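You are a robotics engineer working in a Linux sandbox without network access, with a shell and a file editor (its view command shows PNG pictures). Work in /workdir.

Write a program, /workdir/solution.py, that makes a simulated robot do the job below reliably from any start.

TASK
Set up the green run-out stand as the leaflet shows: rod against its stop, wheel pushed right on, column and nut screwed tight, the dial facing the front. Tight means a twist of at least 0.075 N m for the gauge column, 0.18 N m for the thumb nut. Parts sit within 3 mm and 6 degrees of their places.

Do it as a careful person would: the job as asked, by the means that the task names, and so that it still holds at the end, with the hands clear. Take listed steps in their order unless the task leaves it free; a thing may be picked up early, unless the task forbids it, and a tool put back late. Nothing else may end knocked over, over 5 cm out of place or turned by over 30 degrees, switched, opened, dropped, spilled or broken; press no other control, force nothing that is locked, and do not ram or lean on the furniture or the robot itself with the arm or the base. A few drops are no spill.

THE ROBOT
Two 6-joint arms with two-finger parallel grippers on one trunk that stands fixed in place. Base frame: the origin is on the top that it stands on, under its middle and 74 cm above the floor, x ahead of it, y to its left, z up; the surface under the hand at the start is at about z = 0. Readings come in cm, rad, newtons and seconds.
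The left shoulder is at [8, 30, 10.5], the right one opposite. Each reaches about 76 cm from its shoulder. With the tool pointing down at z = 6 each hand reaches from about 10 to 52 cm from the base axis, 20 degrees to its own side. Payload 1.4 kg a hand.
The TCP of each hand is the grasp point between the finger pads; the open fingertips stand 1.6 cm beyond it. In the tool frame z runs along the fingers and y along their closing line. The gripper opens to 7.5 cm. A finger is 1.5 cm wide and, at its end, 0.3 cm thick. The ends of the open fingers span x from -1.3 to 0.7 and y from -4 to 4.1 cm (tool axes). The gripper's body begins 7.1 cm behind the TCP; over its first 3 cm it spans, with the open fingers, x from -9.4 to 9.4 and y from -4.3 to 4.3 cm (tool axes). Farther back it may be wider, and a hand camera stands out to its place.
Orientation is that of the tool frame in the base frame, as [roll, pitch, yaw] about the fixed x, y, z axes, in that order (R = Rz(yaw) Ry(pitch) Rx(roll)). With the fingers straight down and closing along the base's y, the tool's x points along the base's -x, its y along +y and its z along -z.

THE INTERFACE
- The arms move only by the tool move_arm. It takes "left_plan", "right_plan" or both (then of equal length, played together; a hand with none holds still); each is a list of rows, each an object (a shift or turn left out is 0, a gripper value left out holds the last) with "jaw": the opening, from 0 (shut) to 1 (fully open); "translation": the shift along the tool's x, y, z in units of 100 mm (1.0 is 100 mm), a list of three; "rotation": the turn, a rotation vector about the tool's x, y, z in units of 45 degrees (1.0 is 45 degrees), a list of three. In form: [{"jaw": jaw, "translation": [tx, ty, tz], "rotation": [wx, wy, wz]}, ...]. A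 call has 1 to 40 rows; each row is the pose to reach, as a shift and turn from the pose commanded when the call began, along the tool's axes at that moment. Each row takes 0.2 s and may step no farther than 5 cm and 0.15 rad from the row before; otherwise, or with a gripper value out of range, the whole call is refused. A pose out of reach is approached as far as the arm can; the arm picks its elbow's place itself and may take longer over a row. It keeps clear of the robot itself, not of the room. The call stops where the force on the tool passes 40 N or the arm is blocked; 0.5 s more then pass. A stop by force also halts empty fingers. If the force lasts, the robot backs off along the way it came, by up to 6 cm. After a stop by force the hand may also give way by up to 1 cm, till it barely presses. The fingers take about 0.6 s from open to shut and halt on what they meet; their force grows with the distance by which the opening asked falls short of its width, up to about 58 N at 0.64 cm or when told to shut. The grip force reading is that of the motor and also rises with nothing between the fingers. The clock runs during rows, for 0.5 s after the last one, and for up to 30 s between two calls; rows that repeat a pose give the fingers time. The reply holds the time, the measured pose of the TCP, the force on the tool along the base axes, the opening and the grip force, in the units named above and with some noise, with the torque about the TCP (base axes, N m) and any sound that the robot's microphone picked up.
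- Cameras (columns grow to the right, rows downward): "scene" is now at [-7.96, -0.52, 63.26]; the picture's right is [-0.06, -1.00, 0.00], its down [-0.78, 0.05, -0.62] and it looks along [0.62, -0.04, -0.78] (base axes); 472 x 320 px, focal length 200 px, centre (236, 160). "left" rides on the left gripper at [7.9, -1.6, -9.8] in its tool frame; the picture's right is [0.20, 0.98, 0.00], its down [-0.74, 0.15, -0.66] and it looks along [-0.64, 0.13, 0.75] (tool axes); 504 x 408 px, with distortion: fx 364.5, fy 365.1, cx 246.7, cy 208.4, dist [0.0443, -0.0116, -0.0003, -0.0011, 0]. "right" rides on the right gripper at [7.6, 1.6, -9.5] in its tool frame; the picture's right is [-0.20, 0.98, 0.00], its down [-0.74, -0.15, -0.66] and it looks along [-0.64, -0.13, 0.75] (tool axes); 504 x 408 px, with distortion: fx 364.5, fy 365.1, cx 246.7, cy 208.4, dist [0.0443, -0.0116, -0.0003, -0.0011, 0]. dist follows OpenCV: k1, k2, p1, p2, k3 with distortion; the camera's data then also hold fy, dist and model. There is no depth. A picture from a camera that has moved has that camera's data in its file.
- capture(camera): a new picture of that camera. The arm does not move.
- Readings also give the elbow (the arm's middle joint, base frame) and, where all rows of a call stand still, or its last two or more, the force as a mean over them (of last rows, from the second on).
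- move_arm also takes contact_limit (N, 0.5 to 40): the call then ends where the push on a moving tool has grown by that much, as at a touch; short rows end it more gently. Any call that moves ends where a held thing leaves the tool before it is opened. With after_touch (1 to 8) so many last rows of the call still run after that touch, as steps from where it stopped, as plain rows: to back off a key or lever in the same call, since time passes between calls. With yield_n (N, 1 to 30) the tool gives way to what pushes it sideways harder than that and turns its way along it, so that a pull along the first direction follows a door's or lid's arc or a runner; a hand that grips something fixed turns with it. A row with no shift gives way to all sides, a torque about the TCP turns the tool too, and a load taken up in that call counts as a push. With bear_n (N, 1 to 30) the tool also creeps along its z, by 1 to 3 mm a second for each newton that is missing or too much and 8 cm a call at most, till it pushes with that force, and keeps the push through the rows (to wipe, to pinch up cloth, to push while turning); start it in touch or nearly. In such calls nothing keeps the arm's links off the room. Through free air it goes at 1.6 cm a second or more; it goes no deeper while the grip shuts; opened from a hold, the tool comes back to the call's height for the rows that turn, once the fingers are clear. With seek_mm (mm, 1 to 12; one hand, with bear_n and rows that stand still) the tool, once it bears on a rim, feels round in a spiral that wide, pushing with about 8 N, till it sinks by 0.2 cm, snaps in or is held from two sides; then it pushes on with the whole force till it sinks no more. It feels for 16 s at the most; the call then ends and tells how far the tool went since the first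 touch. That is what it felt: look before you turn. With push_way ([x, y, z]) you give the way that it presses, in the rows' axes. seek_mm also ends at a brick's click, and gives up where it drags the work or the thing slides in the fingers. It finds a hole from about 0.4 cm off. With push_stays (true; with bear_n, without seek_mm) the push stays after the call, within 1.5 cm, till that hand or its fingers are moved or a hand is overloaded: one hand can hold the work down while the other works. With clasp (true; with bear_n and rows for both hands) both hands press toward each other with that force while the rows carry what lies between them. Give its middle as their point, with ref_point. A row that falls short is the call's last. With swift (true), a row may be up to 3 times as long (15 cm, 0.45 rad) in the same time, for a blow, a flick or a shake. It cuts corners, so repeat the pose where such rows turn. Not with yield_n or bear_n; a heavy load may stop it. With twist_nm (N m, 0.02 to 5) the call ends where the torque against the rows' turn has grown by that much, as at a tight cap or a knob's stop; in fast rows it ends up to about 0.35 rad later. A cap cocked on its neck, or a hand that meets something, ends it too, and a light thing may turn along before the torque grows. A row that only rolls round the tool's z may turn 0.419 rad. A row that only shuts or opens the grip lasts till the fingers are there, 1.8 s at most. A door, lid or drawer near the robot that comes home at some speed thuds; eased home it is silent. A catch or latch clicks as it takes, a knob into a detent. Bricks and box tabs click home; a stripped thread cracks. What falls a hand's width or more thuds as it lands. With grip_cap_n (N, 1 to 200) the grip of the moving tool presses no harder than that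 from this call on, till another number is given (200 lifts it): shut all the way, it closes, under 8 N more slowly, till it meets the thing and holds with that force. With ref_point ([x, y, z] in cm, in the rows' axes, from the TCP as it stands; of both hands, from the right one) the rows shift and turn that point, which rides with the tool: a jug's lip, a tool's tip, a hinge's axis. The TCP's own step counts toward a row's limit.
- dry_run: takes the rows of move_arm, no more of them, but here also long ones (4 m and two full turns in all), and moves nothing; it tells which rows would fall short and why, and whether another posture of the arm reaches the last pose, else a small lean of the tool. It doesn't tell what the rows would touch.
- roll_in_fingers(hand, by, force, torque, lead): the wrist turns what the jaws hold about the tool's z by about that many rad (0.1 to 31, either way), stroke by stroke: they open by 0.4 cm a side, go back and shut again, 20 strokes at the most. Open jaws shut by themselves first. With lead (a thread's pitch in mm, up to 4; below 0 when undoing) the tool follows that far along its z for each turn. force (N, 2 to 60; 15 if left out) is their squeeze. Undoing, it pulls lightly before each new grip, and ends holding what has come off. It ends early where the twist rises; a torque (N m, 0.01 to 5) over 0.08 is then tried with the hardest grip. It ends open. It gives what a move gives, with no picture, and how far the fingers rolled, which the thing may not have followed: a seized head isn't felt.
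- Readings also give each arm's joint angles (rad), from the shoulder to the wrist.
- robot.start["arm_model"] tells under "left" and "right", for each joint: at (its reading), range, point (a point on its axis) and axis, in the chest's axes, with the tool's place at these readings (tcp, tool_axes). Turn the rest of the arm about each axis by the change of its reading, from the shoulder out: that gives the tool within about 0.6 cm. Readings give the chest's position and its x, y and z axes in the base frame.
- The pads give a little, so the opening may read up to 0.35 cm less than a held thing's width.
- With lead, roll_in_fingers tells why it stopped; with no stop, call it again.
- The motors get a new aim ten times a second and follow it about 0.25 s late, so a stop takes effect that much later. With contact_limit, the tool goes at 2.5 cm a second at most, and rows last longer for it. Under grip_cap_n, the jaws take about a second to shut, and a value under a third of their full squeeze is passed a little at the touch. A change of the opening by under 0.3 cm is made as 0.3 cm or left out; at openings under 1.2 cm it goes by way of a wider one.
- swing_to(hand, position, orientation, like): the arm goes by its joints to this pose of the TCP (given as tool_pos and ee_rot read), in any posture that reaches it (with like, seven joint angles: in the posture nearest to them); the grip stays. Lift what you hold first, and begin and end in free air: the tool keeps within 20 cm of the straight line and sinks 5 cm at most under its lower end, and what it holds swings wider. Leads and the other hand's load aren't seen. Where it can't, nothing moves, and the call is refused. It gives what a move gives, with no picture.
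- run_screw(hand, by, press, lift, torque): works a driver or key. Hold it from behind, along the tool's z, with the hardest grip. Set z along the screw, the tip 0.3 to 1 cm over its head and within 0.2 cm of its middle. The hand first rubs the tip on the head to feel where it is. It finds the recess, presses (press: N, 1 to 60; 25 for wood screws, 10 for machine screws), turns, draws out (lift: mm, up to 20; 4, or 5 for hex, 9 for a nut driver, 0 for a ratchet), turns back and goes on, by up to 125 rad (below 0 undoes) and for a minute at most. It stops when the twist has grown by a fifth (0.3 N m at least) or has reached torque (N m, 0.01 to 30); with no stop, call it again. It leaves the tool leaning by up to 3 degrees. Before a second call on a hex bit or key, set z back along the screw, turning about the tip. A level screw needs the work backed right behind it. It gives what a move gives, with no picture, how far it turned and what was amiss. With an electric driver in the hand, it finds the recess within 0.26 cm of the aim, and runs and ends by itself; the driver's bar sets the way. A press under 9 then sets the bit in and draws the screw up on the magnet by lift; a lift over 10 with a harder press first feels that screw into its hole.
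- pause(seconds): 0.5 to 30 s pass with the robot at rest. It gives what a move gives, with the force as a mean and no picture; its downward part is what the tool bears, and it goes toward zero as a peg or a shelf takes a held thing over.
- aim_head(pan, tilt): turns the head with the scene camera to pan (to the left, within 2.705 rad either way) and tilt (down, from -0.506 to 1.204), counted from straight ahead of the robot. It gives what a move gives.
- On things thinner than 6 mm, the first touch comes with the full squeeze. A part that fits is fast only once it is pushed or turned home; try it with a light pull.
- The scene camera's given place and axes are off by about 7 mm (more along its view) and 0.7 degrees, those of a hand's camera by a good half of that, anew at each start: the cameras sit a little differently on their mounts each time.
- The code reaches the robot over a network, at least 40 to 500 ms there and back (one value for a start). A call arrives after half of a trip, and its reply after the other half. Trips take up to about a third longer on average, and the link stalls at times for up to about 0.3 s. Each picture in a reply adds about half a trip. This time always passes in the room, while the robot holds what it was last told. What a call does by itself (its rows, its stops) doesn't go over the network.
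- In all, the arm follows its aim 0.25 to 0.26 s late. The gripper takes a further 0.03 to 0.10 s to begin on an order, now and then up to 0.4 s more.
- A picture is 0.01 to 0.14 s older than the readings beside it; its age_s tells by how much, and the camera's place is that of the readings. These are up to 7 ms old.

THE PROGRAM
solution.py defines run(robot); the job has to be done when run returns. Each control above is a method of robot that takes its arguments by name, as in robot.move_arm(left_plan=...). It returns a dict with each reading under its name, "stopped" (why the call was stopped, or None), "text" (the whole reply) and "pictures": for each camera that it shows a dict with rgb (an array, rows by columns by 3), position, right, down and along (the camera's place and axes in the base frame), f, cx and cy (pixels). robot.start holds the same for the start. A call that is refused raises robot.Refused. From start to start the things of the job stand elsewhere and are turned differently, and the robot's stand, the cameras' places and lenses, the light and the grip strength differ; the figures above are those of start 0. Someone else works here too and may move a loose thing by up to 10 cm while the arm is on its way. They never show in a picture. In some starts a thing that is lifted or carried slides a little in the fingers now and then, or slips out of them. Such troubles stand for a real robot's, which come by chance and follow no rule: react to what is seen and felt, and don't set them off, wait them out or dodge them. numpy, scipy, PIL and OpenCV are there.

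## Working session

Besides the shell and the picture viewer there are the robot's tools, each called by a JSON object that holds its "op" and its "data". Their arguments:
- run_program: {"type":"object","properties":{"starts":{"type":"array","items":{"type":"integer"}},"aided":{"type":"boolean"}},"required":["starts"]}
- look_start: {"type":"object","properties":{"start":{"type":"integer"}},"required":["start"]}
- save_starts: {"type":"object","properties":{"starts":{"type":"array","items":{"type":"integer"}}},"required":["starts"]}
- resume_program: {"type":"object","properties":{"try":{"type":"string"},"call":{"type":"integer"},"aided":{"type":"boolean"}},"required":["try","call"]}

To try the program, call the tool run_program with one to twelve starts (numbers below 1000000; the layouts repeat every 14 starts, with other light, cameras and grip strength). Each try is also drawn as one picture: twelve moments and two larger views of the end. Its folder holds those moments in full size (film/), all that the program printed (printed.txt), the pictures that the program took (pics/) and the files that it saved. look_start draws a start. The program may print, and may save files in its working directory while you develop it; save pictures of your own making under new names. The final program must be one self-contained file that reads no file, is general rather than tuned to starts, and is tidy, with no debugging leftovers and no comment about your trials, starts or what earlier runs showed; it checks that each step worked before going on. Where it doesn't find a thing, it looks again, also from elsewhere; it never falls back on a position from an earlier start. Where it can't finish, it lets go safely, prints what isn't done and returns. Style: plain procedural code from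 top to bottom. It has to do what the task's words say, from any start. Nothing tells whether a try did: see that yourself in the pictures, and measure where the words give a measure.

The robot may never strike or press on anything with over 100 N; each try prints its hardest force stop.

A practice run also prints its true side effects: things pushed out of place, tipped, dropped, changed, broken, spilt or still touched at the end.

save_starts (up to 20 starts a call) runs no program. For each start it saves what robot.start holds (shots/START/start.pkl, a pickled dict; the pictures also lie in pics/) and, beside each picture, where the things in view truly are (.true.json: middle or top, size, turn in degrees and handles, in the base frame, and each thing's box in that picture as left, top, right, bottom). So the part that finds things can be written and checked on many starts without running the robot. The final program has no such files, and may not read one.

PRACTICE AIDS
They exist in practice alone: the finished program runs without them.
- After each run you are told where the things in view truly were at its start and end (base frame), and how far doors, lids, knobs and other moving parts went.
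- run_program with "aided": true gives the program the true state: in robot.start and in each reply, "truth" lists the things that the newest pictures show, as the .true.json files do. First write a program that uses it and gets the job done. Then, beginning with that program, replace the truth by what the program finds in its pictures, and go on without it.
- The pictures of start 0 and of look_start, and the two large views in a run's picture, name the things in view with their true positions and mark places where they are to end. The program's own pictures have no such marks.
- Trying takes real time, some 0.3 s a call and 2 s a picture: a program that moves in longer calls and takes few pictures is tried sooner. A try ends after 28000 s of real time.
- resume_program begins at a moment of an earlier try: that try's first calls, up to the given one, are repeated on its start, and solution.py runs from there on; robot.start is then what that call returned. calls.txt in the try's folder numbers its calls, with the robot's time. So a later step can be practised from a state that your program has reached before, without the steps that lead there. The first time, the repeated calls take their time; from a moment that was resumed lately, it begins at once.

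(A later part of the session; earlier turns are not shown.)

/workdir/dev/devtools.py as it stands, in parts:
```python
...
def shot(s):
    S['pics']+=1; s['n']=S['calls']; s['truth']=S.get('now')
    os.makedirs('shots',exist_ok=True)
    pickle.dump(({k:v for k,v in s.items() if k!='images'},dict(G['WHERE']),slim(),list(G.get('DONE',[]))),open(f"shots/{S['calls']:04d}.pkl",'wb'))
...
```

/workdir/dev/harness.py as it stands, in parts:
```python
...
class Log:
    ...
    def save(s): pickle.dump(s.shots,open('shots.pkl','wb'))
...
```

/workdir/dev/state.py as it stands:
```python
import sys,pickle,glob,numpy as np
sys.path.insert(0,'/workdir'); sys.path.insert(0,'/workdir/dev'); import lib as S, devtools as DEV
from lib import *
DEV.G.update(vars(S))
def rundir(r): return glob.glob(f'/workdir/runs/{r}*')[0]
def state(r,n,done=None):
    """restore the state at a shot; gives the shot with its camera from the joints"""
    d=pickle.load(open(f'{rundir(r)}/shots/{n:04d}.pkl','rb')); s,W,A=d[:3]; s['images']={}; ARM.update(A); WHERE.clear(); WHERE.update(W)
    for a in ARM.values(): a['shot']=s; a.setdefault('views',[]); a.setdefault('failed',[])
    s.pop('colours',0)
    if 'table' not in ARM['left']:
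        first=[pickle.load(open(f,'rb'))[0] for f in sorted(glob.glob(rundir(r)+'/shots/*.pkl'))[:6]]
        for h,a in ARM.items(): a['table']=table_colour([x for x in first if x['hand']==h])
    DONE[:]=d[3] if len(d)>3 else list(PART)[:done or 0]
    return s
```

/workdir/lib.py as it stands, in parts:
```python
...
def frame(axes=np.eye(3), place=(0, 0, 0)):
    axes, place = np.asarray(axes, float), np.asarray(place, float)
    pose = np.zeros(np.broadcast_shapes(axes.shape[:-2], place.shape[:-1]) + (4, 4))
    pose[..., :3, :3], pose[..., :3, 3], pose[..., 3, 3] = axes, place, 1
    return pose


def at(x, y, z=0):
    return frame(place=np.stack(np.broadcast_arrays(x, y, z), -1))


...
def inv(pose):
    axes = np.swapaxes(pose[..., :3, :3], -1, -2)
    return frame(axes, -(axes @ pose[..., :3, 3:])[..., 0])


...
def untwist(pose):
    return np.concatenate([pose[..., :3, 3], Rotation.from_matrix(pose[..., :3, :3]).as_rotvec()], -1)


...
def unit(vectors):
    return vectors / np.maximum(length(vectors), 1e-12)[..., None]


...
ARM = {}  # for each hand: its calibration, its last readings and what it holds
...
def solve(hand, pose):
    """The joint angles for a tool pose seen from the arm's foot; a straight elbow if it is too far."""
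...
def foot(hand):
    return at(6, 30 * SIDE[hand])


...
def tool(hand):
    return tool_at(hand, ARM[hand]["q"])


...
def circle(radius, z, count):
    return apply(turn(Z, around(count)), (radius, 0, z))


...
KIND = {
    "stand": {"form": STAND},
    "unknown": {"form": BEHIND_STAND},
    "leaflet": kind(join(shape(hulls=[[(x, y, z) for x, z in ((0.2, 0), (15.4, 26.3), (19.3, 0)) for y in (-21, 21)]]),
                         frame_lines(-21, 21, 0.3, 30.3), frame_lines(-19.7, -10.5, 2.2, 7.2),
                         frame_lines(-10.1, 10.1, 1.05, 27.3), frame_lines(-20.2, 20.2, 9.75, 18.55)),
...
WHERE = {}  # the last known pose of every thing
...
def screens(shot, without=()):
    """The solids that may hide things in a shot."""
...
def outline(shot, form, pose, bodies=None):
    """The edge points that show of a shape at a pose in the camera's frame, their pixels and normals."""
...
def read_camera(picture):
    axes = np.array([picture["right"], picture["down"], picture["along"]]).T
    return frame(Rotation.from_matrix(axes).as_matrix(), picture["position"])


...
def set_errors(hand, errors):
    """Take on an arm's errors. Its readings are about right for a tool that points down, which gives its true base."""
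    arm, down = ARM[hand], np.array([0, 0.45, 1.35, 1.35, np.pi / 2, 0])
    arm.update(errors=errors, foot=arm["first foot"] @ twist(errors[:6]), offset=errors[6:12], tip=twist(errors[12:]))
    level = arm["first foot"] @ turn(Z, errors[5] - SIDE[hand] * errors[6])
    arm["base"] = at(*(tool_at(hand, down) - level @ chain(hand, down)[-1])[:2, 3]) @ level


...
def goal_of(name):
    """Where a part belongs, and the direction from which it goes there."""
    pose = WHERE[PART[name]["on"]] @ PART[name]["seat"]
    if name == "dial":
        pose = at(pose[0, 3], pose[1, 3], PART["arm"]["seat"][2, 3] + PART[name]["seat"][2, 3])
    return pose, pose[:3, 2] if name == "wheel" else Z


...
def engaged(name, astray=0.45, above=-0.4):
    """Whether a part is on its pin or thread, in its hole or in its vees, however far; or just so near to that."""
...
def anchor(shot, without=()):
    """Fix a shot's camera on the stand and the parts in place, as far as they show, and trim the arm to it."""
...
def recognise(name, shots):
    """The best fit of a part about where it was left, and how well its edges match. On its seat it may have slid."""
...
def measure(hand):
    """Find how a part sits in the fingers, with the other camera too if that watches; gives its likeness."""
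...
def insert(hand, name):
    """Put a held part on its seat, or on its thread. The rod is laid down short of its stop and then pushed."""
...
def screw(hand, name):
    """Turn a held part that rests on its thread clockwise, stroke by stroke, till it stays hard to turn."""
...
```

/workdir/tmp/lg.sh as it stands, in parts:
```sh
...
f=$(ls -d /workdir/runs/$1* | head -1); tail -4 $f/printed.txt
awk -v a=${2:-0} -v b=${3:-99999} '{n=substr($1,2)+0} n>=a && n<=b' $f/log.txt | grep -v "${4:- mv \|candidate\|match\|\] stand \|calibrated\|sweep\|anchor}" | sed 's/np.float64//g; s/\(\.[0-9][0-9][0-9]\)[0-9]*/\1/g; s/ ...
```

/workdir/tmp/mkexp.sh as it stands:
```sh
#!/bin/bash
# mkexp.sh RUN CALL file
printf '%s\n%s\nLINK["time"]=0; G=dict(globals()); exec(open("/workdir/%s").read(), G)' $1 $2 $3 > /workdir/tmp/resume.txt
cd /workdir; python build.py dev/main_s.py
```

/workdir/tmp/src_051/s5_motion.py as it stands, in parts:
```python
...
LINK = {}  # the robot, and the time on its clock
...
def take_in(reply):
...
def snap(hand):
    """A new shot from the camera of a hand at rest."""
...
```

```bash
cd /workdir; cp tmp/final_9of10.py solution.py; ls runs/055_start105/film runs/055_start105/pics | tail -30; cat runs/055_start105/calls.txt | tail -30 | tr '\n' ';'; grep -n "stopped\|blocked" runs/046_*/log.txt runs/039_*/log.txt | head
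```

```text
runs/055_start105/film:
00_0s.png
01_25s.png
02_75s.png
03_102s.png
04_139s.png
05_182s.png
06_279s.png
07_348s.png
08_433s.png
09_537s.png
10_710s.png
11_861s.png

runs/055_start105/pics:
424_left.json
424_left.png
425_right.json
425_right.png
349 806.3 s move_arm;350 807.6 s move_arm;351 808.9 s move_arm;352 812.6 s move_arm;353 814.5 s move_arm;354 815.8 s move_arm;355 816.8 s move_arm;356 818.5 s move_arm;357 825.8 s move_arm;358 826.9 s move_arm;359 828.0 s move_arm;360 829.6 s move_arm;361 831.5 s move_arm;362 833.4 s move_arm;363 835.4 s move_arm;364 837.3 s move_arm;365 839.1 s move_arm;366 841.1 s move_arm;367 843.1 s move_arm;368 844.9 s move_arm;369 847.0 s move_arm;370 848.6 s move_arm;371 850.6 s move_arm;372 852.1 s move_arm;373 853.8 s move_arm;374 855.8 s move_arm;375 858.0 s move_arm;376 860.2 s move_arm;377 860.4 s capture;378 860.6 s capture;runs/046_start30/log.txt:327:[176 475s cpu117]  mv r 30 [  3.2  -29.6   11.08] lag [-3.33 42.49 -1.4 ] [-0.026 -0.112  1.911] F [ 1.6  1.7 -0.2] T [ 0.01 -0.02 -0.06] w 0.0 39.8 stopped in row 3 (right hand): the held thing left the tool; the commanded pose is now the measured one stopped in row 3 (right hand): the held thing left the tool; the commanded pose is now the measured one
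runs/046_start41/log.txt:1088:[609 1468s cpu212]  mv r 19 [-10.13  -1.63  17.06] lag [15.71  1.63 -1.27] [-0.135  0.098 -0.396] F [0.5 0.5 0.4] T [ 0.01 -0.02  0.02] w 0.0 40.9 stopped in row 7 (right hand): the held thing left the tool; the commanded pose is now the measured one stopped in row 7 (right hand): the held thing left the tool; the commanded pose is now the measured one
runs/039_start24/log.txt:1000:[557 1249s cpu255]  mv r 24 [ -8.55 -13.15  10.14] lag [15.2  12.81  5.84] [-0.034  0.321 -1.751] F [-0.2  0.5 -0.4] T [ 0.02 -0.03  0.02] w 0.0 38.4 stopped in row 4 (right hand): the held thing left the tool; the commanded pose is now the measured one stopped in row 4 (right hand): the held thing left the tool; the commanded pose is now the measured one
runs/039_start25/log.txt:312:[164 451s cpu121]  mv r 5 [  5.56 -30.51   8.  ] lag [-0.11  0.25 -0.27] [ 0.011  0.01  -0.003] F [-0.3  0.2  0.6] T [-0.08 -0.01 -0.01] w 0.0 42.9 stopped in row 5 (right hand): the held thing left the tool; the commanded pose is now the measured one stopped in row 5 (right hand): the held thing left the tool; the commanded pose is now the measured one
runs/039_start25/log.txt:1501:[861 1891s cpu268]  mv r 5 [ -5.05 -49.78   4.17] lag [0.26 0.07 0.2 ] [ 0.    -0.015  0.001] F [ 1.   0.5 -0.5] T [0.01 0.03 0.  ] w 0.0 42.1 stopped in row 5 (right hand): the held thing left the tool; the commanded pose is now the measured one stopped in row 5 (right hand): the held thing left the tool; the commanded pose is now the measured one
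runs/039_start26/log.txt:2853:[1597 2869s cpu230]  mv r 30 [-15.48  -9.57  10.48] lag [ 16.2  -36.8   -6.59] [-0.138  0.04  -0.148] F [ 0.6 -0.8 -0.2] T [-0.01 -0.01 -0.04] w 0.0 41.4 stopped in row 3 (right hand): the held thing left the tool; the commanded pose is now the measured one stopped in row 3 (right hand): the held thing left the tool; the commanded pose is now the measured one
runs/039_start27/log.txt:740:[415 896s cpu168]  mv r 26 [  0.91 -38.34  13.28] lag [ 5.91 38.24  4.2 ] [ 0.207  0.176 -0.274] F [-0.3  0.  -0.2] T [0.01 0.01 0.  ] w 0.0 40.7 stopped in row 5 (right hand): the held thing left the tool; the commanded pose is now the measured one stopped in row 5 (right hand): the held thing left the tool; the commanded pose is now the measured one
```

View /workdir/runs/055_start105/film.png

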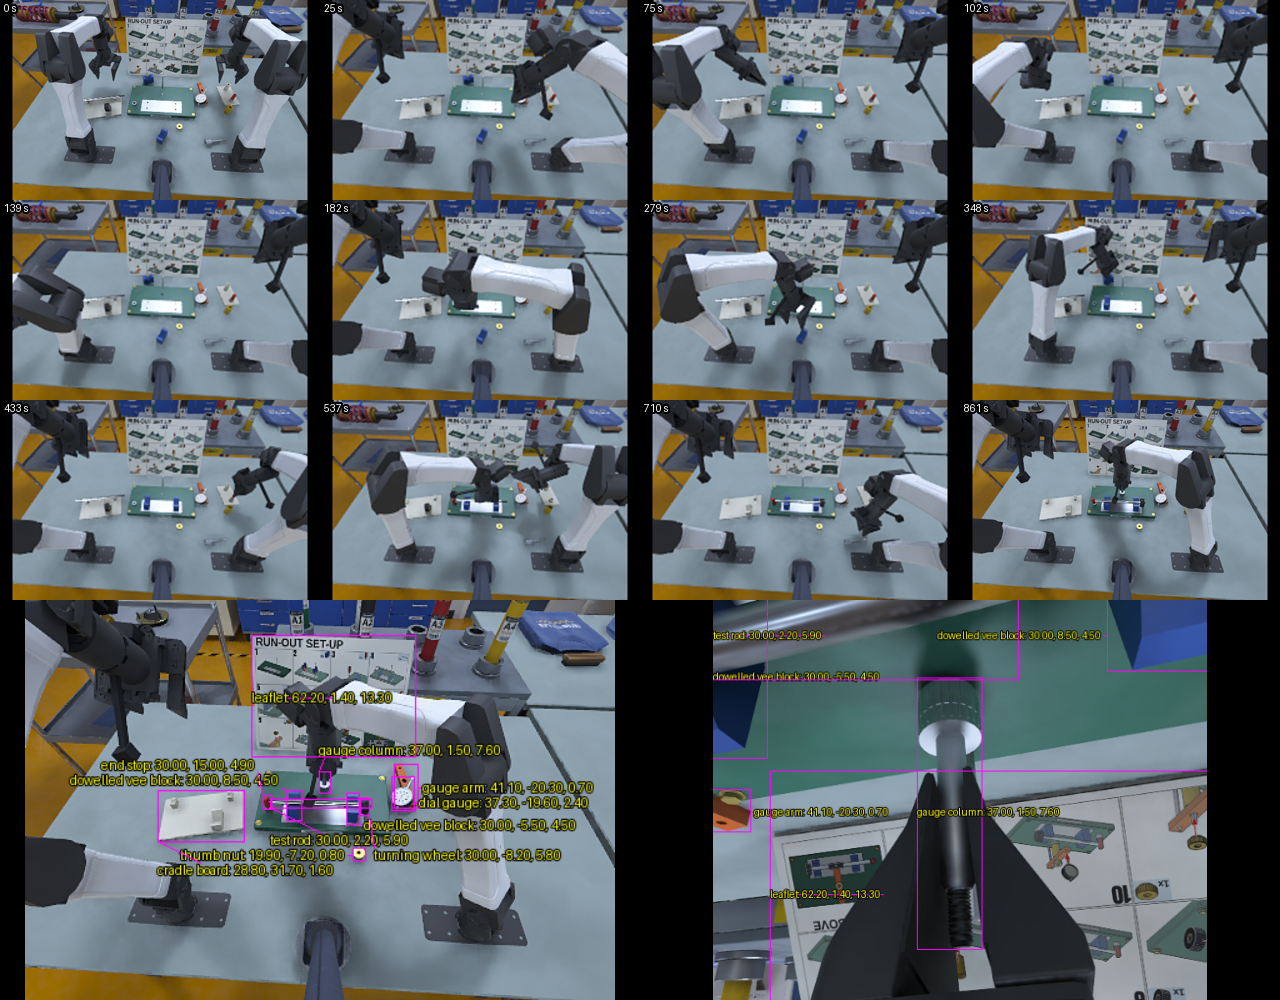

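```bash
cd /workdir && cat > tmp/exp3.py <<'EOF'
take_in(LINK['robot'].start)
for a in ARM.values(): a['aim'] = a['q']
hand = 'right'; arm = ARM[hand]
goal = at(0, 0, 0.33) @ goal_of('column')[0]
arm['grip'] = inv(tool(hand)) @ goal; WHERE['column'] = goal
DEV.say('X tool', untwist(tool(hand)), tool(hand)[:3, 2], arm['q'], untwist(arm['grip']))
plain = drive
def spy(*a, **k):
    r = plain(*a, **k); DEV.say('X q', arm['q'], 'aim', a[1][-1]); return r
screw.__globals__['drive'] = spy
try:
    screw(hand, 'column')
finally:
    screw.__globals__['drive'] = plain
    snap('right'); DEV.say('X end', DEV.S['truth']['column'])
EOF
tmp/mkexp.sh 052_start105 334 tmp/exp3.py; sed -n '/^def take_in/,/^def snap/p' src/s5_motion.py; sed -n '/^def joint_path/,/^def route/p' src/s5_motion.py
```

```text
2208 lines
def take_in(reply):
    LINK["time"] = reply["time"]
    for hand, arm in ARM.items():
        arm.update(q=solve(hand, inv(foot(hand)) @ read_pose(reply, hand)), opening=reply[hand + "_grip_width"],
                   force=np.array(reply[hand + "_ft_force"]), torque=np.array(reply[hand + "_torque"]))
        if arm["holds"]:
            WHERE[arm["holds"]] = tool(hand) @ arm["grip"]


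def snap(hand):
def joint_path(hand, stops, step):
    """Joint angles through some stops, so close that the tool moves by less than step between them."""
    path = []
    for start, end in zip(stops, stops[1:]):
        poses = chain(hand, np.linspace(start, end, 9))[-1]
        moves = untwist(inv(poses[:-1]) @ poses[1:])
        far = max(8 * length(moves[:, :3]).max(), 240 * length(moves[:, 3:]).max(), 30 * abs(end - start).max())
        path += list(np.linspace(start, end, int(far / step) + 2)[1:])


def route(hand, goal):
```

{"op": "resume_program", "data": {"try": "051_start105", "call": 376, "aided": true}}

```text
start 105: the program ran to its end; ended at 1040 s after 104 calls; force stops 0; side effects: none; picture: runs/056_start105/film.png
truly, at the start (base frame, cm): dowelled vee block middle [47.6, 9.9, 2.3], turned -155.0 degrees; dowelled vee block middle [14.5, 0.5, 2.3], turned 64.0 degrees; end stop middle [36.1, -34.3, 3.7], turned -80.0 degrees; test rod middle [32.2, 32.5, 3.2], turned -78.0 degrees; turning wheel middle [26.5, 27.1, 4.2], turned -78.0 degrees; height sleeve middle [29.5, -31.0, 2.5], turned -172.0 degrees; gauge arm middle [41.1, -20.3, 0.7], turned -81.0 degrees; dial gauge middle [37.3, -19.6, 2.4], turned 58.0 degrees; gauge column middle [14.2, -23.0, 0.9], turned -137.0 degrees; thumb nut middle [19.9, -7.2, 0.8], turned 99.0 degrees; gauge board middle [40.1, -33.7, 2.8], turned -80.0 degrees; cradle board middle [28.8, 31.7, 1.6], turned -78.0 degrees; leaflet middle [62.2, 1.4, 13.3], turned -90.0 degrees
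truly, at the end (base frame, cm): dowelled vee block middle [30.0, -5.5, 4.5], turned -90.0 degrees; dowelled vee block middle [30.0, 8.5, 4.5], turned 90.0 degrees; end stop middle [30.0, 15.0, 4.9], turned -67.0 degrees; test rod middle [30.0, 2.2, 5.9], turned -90.0 degrees; turning wheel middle [30.0, -8.2, 5.8], turned -90.0 degrees; height sleeve middle [29.5, -31.0, 2.5], turned -172.0 degrees; gauge arm middle [41.1, -20.3, 0.7], turned -81.0 degrees; dial gauge middle [37.3, -19.6, 2.4], turned 58.0 degrees; gauge column middle [37.0, 1.5, 7.3], turned -24.0 degrees; thumb nut middle [19.9, -7.2, 0.8], turned 99.0 degrees; cradle board middle [28.8, 31.7, 1.6], turned -78.0 degrees; gauge board middle [40.0, -33.6, 2.8], turned -80.0 degrees
ok ['vee', 'second vee', 'stop', 'rod', 'wheel']
```

```bash
cd /workdir; grep -v "X q" runs/056_start105/log.txt | sed 's/ cpu[0-9]*//; s/  */ /g; s/np.float64//g' | cut -c1-250 | head -60
```

```text
[334 860s] X tool [ 6.154 0.087 8.306 0.051 2.74 -0.057] [ 0.389 -0.047 -0.92 ] [0.858 0.541 1.285 1.072 1.882 0.826] [ 1.477 0.139 5.647 -0.051 -2.74 0.057]
[334 860s] stroke 2.5 -0.65
[335 862s] mv r 6 [6.26 0.43 8.24] lag [-0.16 -0.02 -0.55] [-0.016 0.008 -0. ] F [-2.5 -5.7 0.2] T [ 0.62 -0.24 -0.01] w 1.14 56.3 stops so far: 6, the hardest at 40 N
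[335 862s] turn 0.495 -0.495 twist -0.001 -0.081 0.0 -0.01 astray 0.087 0.32 1.14 [136.0, [2.5, 12.7]]
[336 863s] mv r 3 [6.33 0.52 8.23] lag [-0.12 0.03 -0.54] [-0.011 0.01 -0.001] F [-3.2 -5.6 0.2] T [ 0.71 -0.35 -0.01] w 1.14 55.9 stops so far: 6, the hardest at 40 N
[336 863s] turn 0.65 -0.65 twist -0.002 -0.082 0.0 -0.01 astray 0.093 0.317 1.14 [127.0, [2.5, 12.7]]
[337 864s] mv r 2 [6.35 0.52 8.28] lag [0.03 0.06 0.02] [-0.003 -0.005 -0.003] F [ 0.5 -2.4 -1. ] T [ 0.53 -0.27 -0.04] w 1.14 56.3 stops so far: 6, the hardest at 40 N
[338 866s] mv r 4 [6.28 0.73 8.46] lag [ 0.09 -0.16 -0.16] [-0.007 0.001 -0.008] F [ 0.1 -0.5 -0.7] T [ 0.05 0. -0.04] w 2.26 0.0 stops so far: 6, the hardest at 40 N
[339 874s] mv r 33 [ 7.49 -0.33 8.61] lag [ 0.14 -0.25 -0.31] [-0.003 0. -0.016] F [-5.9 -3.7 -1.3] T [ 0.01 -0.07 -0.06] w 2.26 0.0 stops so far: 6, the hardest at 40 N
[340 875s] mv r 2 [ 7.58 -0.52 8.13] lag [ 0.04 -0.06 0.17] [ 0.001 -0.003 -0.002] F [ 0.1 1. -0.2] T [0. 0. 0.04] w 2.26 0.1 stops so far: 6, the hardest at 40 N
[341 876s] mv r 2 [ 7.62 -0.58 8.11] lag [-0. 0. 0.19] [ 0.001 -0.003 -0.001] F [0.2 1.3 0.5] T [ 0.02 -0.01 0.01] w 2.26 0.0 stops so far: 6, the hardest at 40 N
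[342 877s] mv r 2 [ 7.58 -0.57 8.26] lag [ 0.04 -0.01 0.04] [ 0.001 -0.005 -0.002] F [-0.9 -0.9 -1. ] T [0. 0. 0.] w 2.26 0.1 stops so far: 6, the hardest at 40 N
[343 878s] mv r 4 [ 7.58 -0.58 8.31] lag [ 0. 0.01 -0.05] [0. 0.002 0.009] F [ 1.5 2. -0.1] T [-0.47 0.38 0.04] w 1.14 56.0 stops so far: 6, the hardest at 40 N
[343 878s] gripped column 1.14 1.2
[344 880s] mv r 6 [ 7.16 -0.68 8.3 ] lag [-0.02 -0.38 -0.66] [-0.029 0.003 0.014] F [9.1 5.9 4.2] T [-0.37 0.75 0.08] w 1.14 56.2 stops so far: 6, the hardest at 40 N
[344 880s] turn 1.126 2.024 twist -0.073 -0.112 -0.015 0.08 astray 0.208 0.308 1.14 [98.0, [2.5, 12.7]]
[345 882s] mv r 6 [ 6.85 -0.77 8.24] lag [-0.18 -0.37 -0.64] [-0.038 0.003 0.008] F [-2.7 -2.4 -0.2] T [0.22 0.33 0.05] w 1.12 56.1 stops so far: 6, the hardest at 40 N
[345 882s] turn 1.587 1.563 twist -0.046 -0.045 -0.009 0.05 astray 0.168 0.298 1.12 [72.0, [2.5, 12.7]]
[346 884s] mv r 6 [ 6.5 -0.67 8.25] lag [-0.24 -0.36 -0.69] [-0.04 0.009 0.012] F [-2.9 -4.2 -0.1] T [0.33 0.14 0.06] w 1.12 56.1 stops so far: 6, the hardest at 40 N
[346 884s] turn 2.035 1.115 twist -0.064 -0.062 -0.013 0.06 astray 0.143 0.29 1.12 [47.0, [2.5, 12.7]]
[347 886s] mv r 6 [ 6.26 -0.44 8.21] lag [-0.28 -0.3 -0.65] [-0.037 0.011 0.009] F [-4.8 -5.6 -0.2] T [0.26 0.23 0.12] w 1.12 56.0 stops so far: 6, the hardest at 40 N
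[347 886s] turn 2.469 0.681 twist -0.017 -0.014 -0.008 0.12 astray 0.114 0.281 1.12 [22.0, [2.5, 12.7]]
[348 888s] mv r 6 [ 6.15 -0.16 8.26] lag [-0.28 -0.19 -0.68] [-0.035 0.014 0.012] F [-2.8 -4.5 -1. ] T [ 0.34 -0.14 0.06] w 1.12 56.1 stops so far: 6, the hardest at 40 N
[348 888s] turn 2.89 0.26 twist -0.054 -0.044 -0.011 0.06 astray 0.079 0.273 1.12 [-1.0, [2.5, 12.7]]
[349 890s] mv r 6 [6.15 0.19 8.25] lag [-0.22 -0.11 -0.65] [-0.027 0.014 0.012] F [-2.6 -4.3 -0.4] T [ 0.46 -0.29 -0.05] w 1.12 55.7 stops so far: 6, the hardest at 40 N
[349 890s] turn 3.299 -0.149 twist -0.093 -0.076 -0.011 -0.05 astray 0.109 0.264 1.12 [-25.0, [2.5, 12.7]]
[350 892s] mv r 6 [6.31 0.5 8.26] lag [-0.18 -0.04 -0.64] [-0.026 0.015 0.018] F [4.3 4.7 3.4] T [0.46 0.05 0.06] w 1.14 56.4 stops so far: 6, the hardest at 40 N
[350 892s] turn 3.696 -0.546 twist -0.099 -0.067 -0.018 0.06 astray 0.106 0.256 1.14 [-48.0, [2.5, 12.7]]
[351 893s] mv r 3 [6.37 0.5 8.21] lag [-0.16 0.05 -0.59] [-0.018 0.012 0.012] F [-7.4 -9.5 0.4] T [ 0.69 -0.51 0.01] w 1.14 56.2 stops so far: 6, the hardest at 40 N
[351 893s] turn 3.8 -0.65 twist -0.078 -0.032 -0.012 0.01 astray 0.1 0.254 1.14 [-53.0, [2.5, 12.7]]
[352 894s] mv r 2 [6.38 0.48 8.27] lag [-0. 0.1 -0.04] [-0.008 -0.002 0.023] F [-3.7 -3.9 0.3] T [ 0.67 -0.55 -0.01] w 1.14 56.0 stops so far: 6, the hardest at 40 N
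[353 896s] mv r 4 [6.47 0.5 8.35] lag [-0.09 0.08 -0.12] [-0.01 0.006 0.015] F [-1. -0.2 -1. ] T [ 0.06 0.04 -0.04] w 2.24 0.1 stops so far: 6, the hardest at 40 N
[354 903s] mv r 33 [ 7.65 -0.54 8.5 ] lag [-0.03 -0.04 -0.27] [ 0.006 0.007 -0.008] F [3.4 3.6 1. ] T [-0.04 0.01 -0.04] w 2.24 0.0 stops so far: 6, the hardest at 40 N
[355 904s] mv r 2 [ 7.6 -0.6 8.13] lag [0.02 0.02 0.1 ] [ 0.002 -0.001 -0.001] F [-1.8 -2.3 -1. ] T [ 0.01 -0.02 0.01] w 2.24 0.1 stops so far: 6, the hardest at 40 N
[356 906s] mv r 4 [ 7.55 -0.58 8.14] lag [ 0.05 -0.02 -0.01] [ 0.001 -0.001 0.001] F [ 0.4 0.5 -0.4] T [-0.48 0.36 0.07] w 1.14 56.0 stops so far: 6, the hardest at 40 N
[356 906s] gripped column 1.14 1.2
[357 908s] mv r 6 [ 7.26 -0.74 8.13] lag [-0.01 -0.28 -0.54] [-0.023 -0.001 0.012] F [5.1 3.6 4.4] T [-0.42 0.64 0.08] w 1.12 56.4 stops so far: 6, the hardest at 40 N
[357 908s] turn 4.182 2.118 twist -0.057 -0.008 -0.013 0.08 astray 0.102 0.247 1.12 [-77.0, [2.5, 12.7]]
[358 909s] mv r 3 [ 6.98 -0.76 8.11] lag [-0.12 -0.38 -0.56] [-0.026 -0.003 0.005] F [4.5 2.5 3.5] T [0.06 0.24 0.07] w 1.12 56.9 stops so far: 6, the hardest at 40 N
[358 909s] turn 4.552 1.748 twist -0.017 0.029 -0.006 0.07 astray 0.136 0.239 1.12 [-97.0, [2.4, 12.6]]
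[359 911s] mv r 3 [ 6.68 -0.76 8.08] lag [-0.19 -0.37 -0.56] [-0.037 0.004 0.005] F [4.3 2.8 3.6] T [-0.15 0.42 0.04] w 1.12 56.1 stops so far: 6, the hardest at 40 N
[359 911s] turn 4.911 1.389 twist -0.026 0.01 -0.006 0.04 astray 0.13 0.232 1.12 [-118.0, [2.4, 12.6]]
[360 912s] mv r 3 [ 6.45 -0.66 8.09] lag [-0.25 -0.33 -0.59] [-0.032 0.003 0.001] F [3.8 2.8 3.6] T [0.01 0.18 0.1 ] w 1.12 56.4 stops so far: 6, the hardest at 40 N
[360 912s] turn 5.259 1.041 twist 0.024 0.05 -0.001 0.1 astray 0.1 0.225 1.12 [-137.0, [2.4, 12.6]]
[361 913s] mv r 3 [ 6.24 -0.48 8.07] lag [-0.25 -0.29 -0.57] [-0.035 0.009 0.003] F [0.9 0.7 1.7] T [0.19 0.11 0.07] w 1.12 55.8 stops so far: 6, the hardest at 40 N
[361 913s] turn 5.597 0.703 twist 0.007 0.029 -0.002 0.07 astray 0.114 0.219 1.12 [-156.0, [2.4, 12.6]]
[362 914s] mv r 3 [ 6.09 -0.22 8.06] lag [-0.21 -0.24 -0.55] [-0.031 0.01 0.005] F [-3.5 -7.7 -0.2] T [0.28 0.14 0.1 ] w 1.12 56.1 stops so far: 6, the hardest at 40 N
[362 914s] turn 5.925 0.375 twist 0.004 0.022 -0.004 0.1 astray 0.17 0.212 1.12 [-175.0, [2.4, 12.6]]
[363 916s] mv r 3 [6.08 0.03 8.07] lag [-0.21 -0.17 -0.55] [-0.031 0.004 0.005] F [-1.9 -4.3 0.1] T [ 0.39 -0.04 0.01] w 1.12 56.0 stops so far: 6, the hardest at 40 N
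[363 916s] turn 6.244 0.056 twist -0.024 -0.003 -0.004 0.01 astray 0.205 0.206 1.12 [168.0, [2.4, 12.6]]
[364 917s] mv r 3 [6.14 0.28 8.07] lag [-0.18 -0.1 -0.53] [-0.026 0.005 0.016] F [-4.1 -8.2 -1. ] T [ 0.66 -0.27 0.03] w 1.12 55.9 stops so far: 6, the hardest at 40 N
[364 917s] turn 6.552 -0.252 twist -0.089 -0.065 -0.015 0.03 astray 0.208 0.2 1.12 [149.0, [2.4, 12.6]]
[365 918s] mv r 3 [6.25 0.5 8.06] lag [-0.12 -0.03 -0.5 ] [-0.021 0.002 0.022] F [-5. -7.4 -0.2] T [ 0.74 -0.37 0.01] w 1.14 55.8 stops so far: 6, the hardest at 40 N
[365 918s] turn 6.852 -0.552 twist -0.141 -0.116 -0.022 0.01 astray 0.249 0.194 1.14 [132.0, [2.4, 12.6]]
[366 919s] mv r 2 [6.28 0.5 8.09] lag [0.04 0.02 0.08] [-0.013 -0.013 0.023] F [-3.8 -4.6 0.3] T [ 0.75 -0.52 -0.06] w 1.14 56.0 stops so far: 6, the hardest at 40 N
[367 921s] mv r 4 [6.37 0.5 8.14] lag [-0.05 0.01 0.03] [-0.008 -0.005 0.012] F [-1. -1.3 -0.7] T [ 0.03 0.06 -0.06] w 2.24 0.0 stops so far: 6, the hardest at 40 N
[368 928s] mv r 31 [ 7.51 -0.56 8.36] lag [ 0.11 -0.02 -0.19] [ 0.003 0.01 -0.006] F [-2.1 -1.9 -1.4] T [ 0. 0.01 -0.01] w 2.24 0.2 stops so far: 6, the hardest at 40 N
[369 929s] mv r 2 [ 7.79 -0.53 8.27] lag [-0.17 -0.05 -0.1 ] [ 0.001 0.003 -0.007] F [6. 5.5 2.6] T [-0.07 0.07 -0.02] w 2.24 0.0 stops so far: 6, the hardest at 40 N
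[370 930s] mv r 2 [ 7.51 -0.7 7.79] lag [0.11 0.12 0.38] [ 0.009 -0.011 -0.001] F [ 1.2 0.8 -0.4] T [-0.05 -0.01 0. ] w 2.24 0.0 stops so far: 6, the hardest at 40 N
[371 931s] mv r 2 [ 7.61 -0.5 8.03] lag [ 0.01 -0.09 0.14] [-0.003 0. 0.003] F [-0.2 -0.4 0.1] T [0.01 0. 0.01] w 2.24 0.0 stops so far: 6, the hardest at 40 N
```

```bash
cd /workdir && export OMP_NUM_THREADS=1 OPENBLAS_NUM_THREADS=1; cp tmp/final_9of10.py solution.py; python build.py lib; sed -n 1,14p src/s5_motion.py; sed -n '/^def begin/,/^def /p' src/s6_calibrate.py; sed -n '/^def tool_at/,/^def leeway/p' src/s1_frames.py;  sed -n '/^def filtered/,/^def coloured/p;/^def nearest_edges/,/^def agreement/p' src/s4_vision.py
```

```text
2191 lines
# ---------------------------------------------------------------- moving and looking

LINK = {}  # the robot, and the time on its clock
STIFFNESS = np.array([80, 80, 80, 15, 10, 10])  # of the joints, in N m per rad


def read_pose(reply, hand):
    return frame(Rotation.from_euler("xyz", reply[hand + "_ee_rot"]).as_matrix(), reply[hand + "_tool_pos"])


def read_camera(picture):
    axes = np.array([picture["right"], picture["down"], picture["along"]]).T
    return frame(Rotation.from_matrix(axes).as_matrix(), picture["position"])

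def begin(robot):
    LINK["robot"] = robot
    WHERE.clear()
    for hand in SIDE:
        mount = inv(read_pose(robot.start, hand)) @ read_camera(robot.start["pictures"][hand])
        ARM[hand] = {"given mount": mount, "mount": mount, "first foot": at(-30, 0) @ foot(hand), "views": [],
                     "holds": None, "close": False, "booked": [], "failed": []}
        set_errors(hand, np.zeros(len(ARM_SPREAD)))
    take_in(robot.start)
    for arm in ARM.values():
        arm["aim"] = arm["q"]


def set_errors(hand, errors):
def tool_at(hand, q):
    """Where the tool truly is when the joints read q."""
    arm = ARM[hand]
    return arm["foot"] @ chain(hand, q + arm["offset"] + sag(q))[-1] @ arm["tip"]


def joints_for(hand, pose):
    """What the joints read when the tool truly is at a pose."""
    arm = ARM[hand]
    q = solve(hand, inv(arm["foot"]) @ pose @ inv(arm["tip"])) - arm["offset"]
    return q - sag(q)


def true_joints(hand, q):
    """How the arm stands on its true base when the joints read q."""
    arm = ARM[hand]
    return solve(hand, inv(arm["base"]) @ tool_at(hand, q) @ inv(arm["tip"]))


def leeway(hand, q):
def filtered(shot, key):
    """A shot's colour gradients in units of its grain, its hsv against the table, or its blurred edge directions."""
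    images = shot["images"]
    if not images:
        RECENT.append(images)
        if len(RECENT) > 7:
            RECENT.pop(0).clear()
    if key not in images:
        if key == "gradient":
            smooth = cv2.GaussianBlur(shot["rgb"].astype(np.float32), (0, 0), 0.7)
            gx, gy = cv2.Scharr(smooth, -1, 1, 0, scale=1 / 32), cv2.Scharr(smooth, -1, 0, 1, scale=1 / 32)
            grain = max(float(np.median(length(gx[::4, ::4]))), 0.6)
            images[key] = gx / grain, gy / grain
        elif key == "hsv":
            smooth = cv2.GaussianBlur(shot["rgb"] / ARM[shot["hand"]]["table"], (0, 0), 0.9)
            images[key] = cv2.split(cv2.cvtColor(smooth, cv2.COLOR_RGB2HSV))
        elif key == 0:
            gx, gy = filtered(shot, "gradient")
            xx, yy, xy = (np.einsum("ijk,ijk->ij", a, b) for a, b in ((gx, gx), (gy, gy), (gx, gy)))
            images[key] = np.dstack([xx - yy, 2 * xy]) / (xx + yy + 16)[..., None]
        else:
            images[key] = cv2.GaussianBlur(filtered(shot, 0), (0, 0), key)
    return images[key]


HUES = {"green": (130, 180, 0.15), "blue": (208, 250, 0.42), "red": (335, 9, 0.47), "orange": (9, 30, 0.47),
        "yellow": (30, 58, 0.38), "pale": (0, 60, 0.09)}  # from, to, least saturation


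def coloured(shot, colour):
def nearest_edges(shot, pixels, normals, reach):
    """How far along its normal the likeliest edge lies from each pixel, and how strong it is."""
    steps = np.arange(-reach - 1, reach + 1.1, 0.5)
    across = pixels[:, None] + steps[:, None] * normals[:, None]
    along = (normals[:, ::-1] * (1, -1))[:, None]
    gx, gy = (sum(sample(image, across + k * along) for k in (-1.5, 0, 1.5)) / 3
              for image in filtered(shot, "gradient"))
    nx, ny = normals[:, None, :1], normals[:, None, 1:]
    power = np.maximum(length(gx * nx + gy * ny) - length(gx * ny - gy * nx), 0)
    inner = power[:, 1:-1]
    score = ((inner >= power[:, :-2]) & (inner > power[:, 2:]) & (inner > 2)) * np.sqrt(inner)
    score = score * np.exp(-(steps[1:-1] / reach) ** 2)
    row, best = np.arange(len(pixels)), score.argmax(1)
    before, peak, after = (power[row, best + k] for k in range(3))
    offset = steps[best + 1] + 0.25 * (before - after) / np.minimum(before - 2 * peak + after, -1e-6)
    return offset, np.where(score[row, best] > 0, peak, 0)


def fit(terms, spread, reaches, x=None):
    """Adjust x, expected within spread of zero, till shapes lie on the edges of shots.

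    A term is (shot, shape, function from x to the shape's pose in the camera, solids in the way).
    Gives x, its information matrix and, for each term, the edge points that fit and that should show.
    """
    prior = np.diag(1 / np.square(spread))
    x = np.zeros(len(prior)) if x is None else x
    for reach in reaches:
        rows, misses, trust, counts = [np.zeros((0, len(x)))], [[]], [[]], []
        for shot, form, place, bodies in terms:
            points, pixels, normals = outline(shot, form, place(x), bodies)
            counts.append(len(points))
            if len(points):
                offset, strength = nearest_edges(shot, pixels, normals, reach)
                moved = project(shot, apply(np.array([place(x + step) for step in 1e-4 * np.eye(len(x))]), points))
                rows.append(((moved - pixels) * normals).sum(2).T / 1e-4)
                misses.append(np.where(strength > 0, -offset, 99))
                trust.append(np.minimum(strength / 8, 1))
        rows, misses, trust = (np.concatenate(each) for each in (rows, misses, trust))
        step = 0 * x
        for share in (2, 3, 4, 4, 5):
            weight = trust / (1 + ((misses + rows @ step) / max(reach / share, 0.5)) ** 2) ** 2 / max(reach / 3, 1) ** 2
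            information = rows.T @ (rows * weight[:, None])
            step = -np.linalg.solve(information + prior, rows.T @ (weight * misses) + prior @ x)
        x = x + step
    good = [each.sum() for each in np.split(np.abs(misses + rows @ step) < 1, np.cumsum(counts)[:-1])]
    return x, information, np.array(good), np.array(counts)


def agreement(shot, form, poses, bodies=None, blur=0):
```

```bash
cd /workdir && export OMP_NUM_THREADS=1 OPENBLAS_NUM_THREADS=1; cat > dev/replay.py <<'EOF'
"""shots of an unaided run, with the calibration of a logged run of the same start"""
from state import *
import json, os
from PIL import Image
def use(logged, n):
    global BASE
    BASE = state(logged, n); return BASE
def load(run, name, opening=7.5, other=None):
    hand = name.split('_')[1]
    j = json.load(open(f'{rundir(run)}/pics/{name}.json'))
    read = read_camera(j) @ inv(ARM[hand]['given mount'])
    ARM[hand]['q'] = solve(hand, inv(foot(hand)) @ read); ARM[hand]['opening'] = opening
    set_errors(hand, ARM[hand]['errors'])
    s = dict(rgb=np.array(Image.open(f'{rundir(run)}/pics/{name}.png').convert('RGB')), f=j['f'], cx=j['cx'], cy=j['cy'], fy=j['fy'], dist=np.array(j['dist']), hand=hand, images={},
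             arms={k: (a['q'], a['opening']) for k, a in ARM.items()}, camera=tool(hand) @ ARM[hand]['mount'])
    return s
def draw(shot, things, scale=1):
    im = cv2.resize(shot['rgb'], None, fx=scale, fy=scale, interpolation=cv2.INTER_CUBIC).copy()
    for name, pose, col in things:
        _, px, _ = outline(shot, KIND[name]['form'], inv(shot['camera']) @ pose, screens(shot, (name,)))
        for p in px: cv2.circle(im, tuple(int(round((v + 0.5) * scale - 0.5)) for v in p), 0, col, 1)
    return im
EOF
cat > tmp/r105.py <<'EOF'
import sys; sys.path.insert(0,'/workdir/dev')
from replay import *
use('052_start105',334)
R='051_start105'
load(R,'386_left'); a=load(R,'385_right',1.1); b=load(R,'386_left')
anchor(a); anchor(b)
t=tool('right'); print('tool',untwist(t),t[:3,2],t[:3,1])
arm=ARM['right']; arm['holds']='column'; arm['watched']=True
g=at(0,0,2.75)@goal_of('column')[0]
# start from a grip in the pads' plane
gr=inv(t)@g; print('grip axis',gr[:3,2],gr[:3,3])
ax=unit(gr[:3,2]*(1,0,1)); gr=frame(np.array([np.cross(Y,ax),Y,ax]).T,gr[:3,3]*(1,0,1))
S.snap=lambda h:{'right':a,'left':b}[h]; S.anchor=lambda s,w=():s
for k in range(3):
    arm['grip']=gr; print(measure('right'), arm['grip'][:3,2], arm['grip'][:3,3])
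ims=[draw(s,[('column',WHERE['column'],(255,0,0)),('stand',WHERE['stand'],(255,255,0))]) for s in (a,b)]
S.anchor=anchor
arm['holds']=None; arm['q']=ARM['right']['q']*0+np.array([0,-0.346,1.445,1.306,1.573,0])
sh=[anchor(load(R,n),('column',)) for n in ('440_left','442_left')]
true=at(0,0,0.35)@goal_of('column')[0]
for off in ((0,0,0),(0.3,0.3,0),(0.6,0,0),(0,0.7,0),(0.8,0.8,0),(0,0,-1.5)):
    WHERE['column']=at(*off)@true
    sc,p=recognise('column',sh); print(off,engaged('column',1.0,3.0),sc,untwist(p))
ims+=[draw(s,[('column',true,(255,0,0)),('stand',WHERE['stand'],(255,255,0))]) for s in sh]
Image.fromarray(np.vstack([np.hstack(ims[:2]),np.hstack(ims[2:])])).save('/workdir/tmp/a.png')
EOF
python tmp/r105.py | sed 's/ cpu[0-9]*//; s/  */ /g' | cut -c1-150
```

```text
[0 0s] anchor right [ 0.024 -0.03 -0.211 0.003 0.001 -0.002] [68 12 27 0 2 0] [86 12 28 0 2 0]
[0 0s] anchor left [ 0.064 -0.066 0.046 -0. -0.001 0.002] [199 45 6 52 3 0] [232 52 6 65 13 0]
tool [ 6.368 0.058 10.181 -0.016 2.796 -0.016] [ 0.338 -0.009 -0.941] [-0.009 1. -0.013]
grip axis [-0.338 -0.013 -0.941] [1.175 0.004 5.136]
[0 0s] measure column 0.228 [ 0.154 -0.014 -0.118 -0.005 0.025 0.002]
[0 0s] measure column 0.524 [ 0.321 0.052 0.218 0.017 0.011 -0.004]
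[0 0s] measure column 0.526 [ 0.379 -0.004 0.227 -0.002 -0.01 -0.009]
[0 0s] measure column 0.482 [ 0.063 0.003 0.285 0.005 0.071 -0.005]
[0 0s] measure column 0.352 [-0.295 -0.057 0.409 -0.004 0.16 0.014]
[0 0s] measure column 0.532 [ 0.355 -0.011 0.234 -0.002 -0.003 -0.005]
[0 0s] held column [ 6.762 -0.015 4.612 -0.013 -0.003 0.015]
0.5320511512355175 [-0.335 -0. -0.942] [ 1.514 -0.005 5.374]
[0 0s] measure column 0.228 [ 0.154 -0.014 -0.118 -0.005 0.025 0.002]
[0 0s] measure column 0.535 [ 0.349 -0.002 0.233 0.003 -0.001 0.008]
[0 0s] measure column 0.531 [ 0.369 -0.006 0.229 -0.001 -0.007 -0.005]
[0 0s] measure column 0.477 [0.052 0.002 0.289 0.005 0.073 0.001]
[0 0s] measure column 0.403 [-0.135 -0.034 0.335 -0.003 0.12 0.002]
[0 0s] measure column 0.531 [ 0.361 -0.01 0.234 -0.002 -0.005 -0.006]
[0 0s] held column [ 6.756 -0.016 4.614 -0.013 -0.001 0. ]
0.5347401335343512 [-0.337 -0. -0.941] [ 1.519 -0.006 5.37 ]
[0 0s] measure column 0.228 [ 0.154 -0.014 -0.118 -0.005 0.025 0.002]
[0 0s] measure column 0.54 [ 0.303 -0.013 0.23 -0.001 0.012 0.011]
[0 0s] measure column 0.531 [ 0.376 0.003 0.227 0.003 -0.008 0.004]
[0 0s] measure column 0.539 [ 0.282 -0.02 0.235 -0.004 0.018 -0.003]
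[0 0s] measure column 0.395 [-0.177 -0.005 0.35 0.004 0.131 0.002]
[0 0s] measure column 0.533 [ 0.355 -0.009 0.234 -0.001 -0.003 -0.001]
[0 0s] held column [ 6.729 -0.007 4.623 -0.009 0.012 -0.001]
0.5404566054220323 [-0.35 -0.004 -0.937] [1.541 0.004 5.352]
[0 0s] anchor left [ 0.052 -0.119 -0.145 -0.002 -0.001 -0.002] [213 100 111 0 14 49] [237 108 120 0 50 61]
[0 0s] anchor left [-0.085 -0.037 -0.108 -0. 0.001 0.001] [76 97 36 0 24 0] [111 104 37 0 46 0]
(0, 0, 0) True 0.6032858970831698 [ 7.017 -0.036 2.565 0.005 -0. 0.036]
(0.3, 0.3, 0) True 0.6009221526737913 [ 7.018 -0.036 2.564 0.005 -0.001 0.053]
(0.6, 0, 0) True 0.6039022750116083 [ 7.017 -0.035 2.566 0.005 -0. 0.016]
(0, 0.7, 0) True 0.6019356041129805 [ 7.017 -0.036 2.565 0.005 -0.001 0.044]
(0.8, 0.8, 0) False 0.5799245795367822 [ 7.014 -0.033 2.564 0.005 0. -0.077]
(0, 0, -1.5) False 0.24133458828130042 [ 7.07 -0.823 1.4 -0.019 -0. 0.051]
```

View /workdir/tmp/a.png

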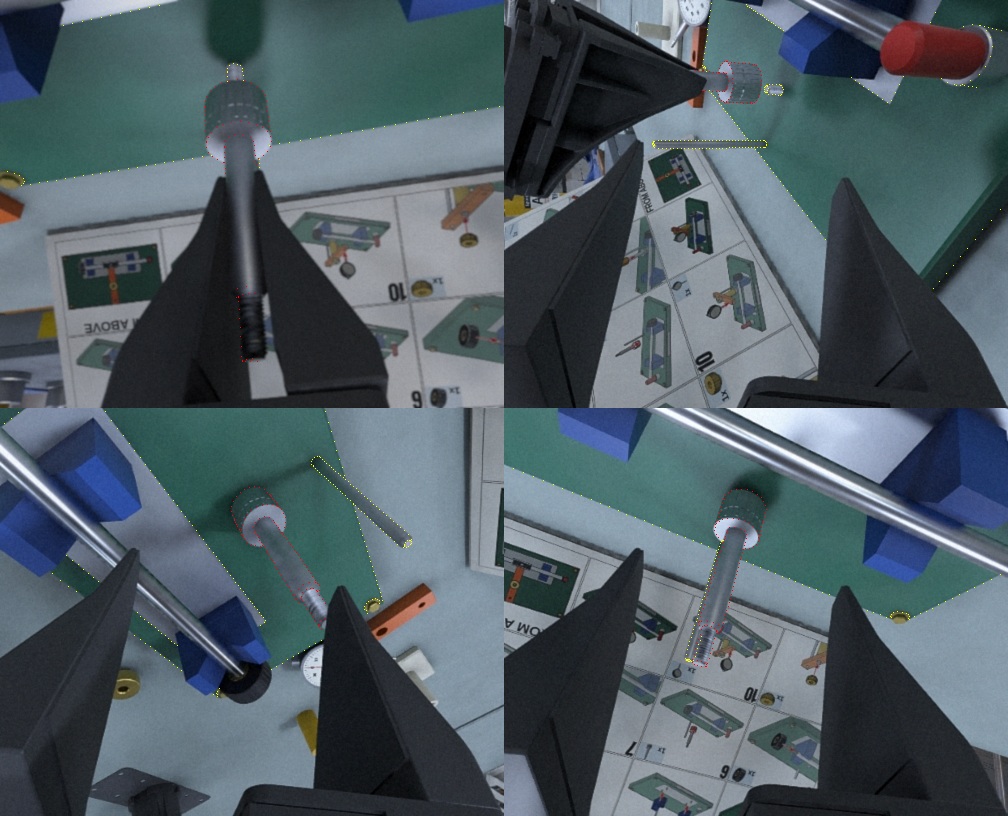

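```bash
cd /workdir && ls && cmp solution.py tmp/final_9of10.py && echo same && wc -l src/*.py solution.py
```

```text
build.py
dev
lib.py
pics
runs
shots
solution.py
src
start0
tmp
same
   176 src/s1_frames.py
   181 src/s2_shapes.py
   102 src/s3_parts.py
   188 src/s4_vision.py
   248 src/s5_motion.py
   220 src/s6_calibrate.py
   166 src/s7_find.py
   305 src/s8a_plan.py
   432 src/s8b_handle.py
   172 src/s9_main.py
  2157 solution.py
  4347 total
```

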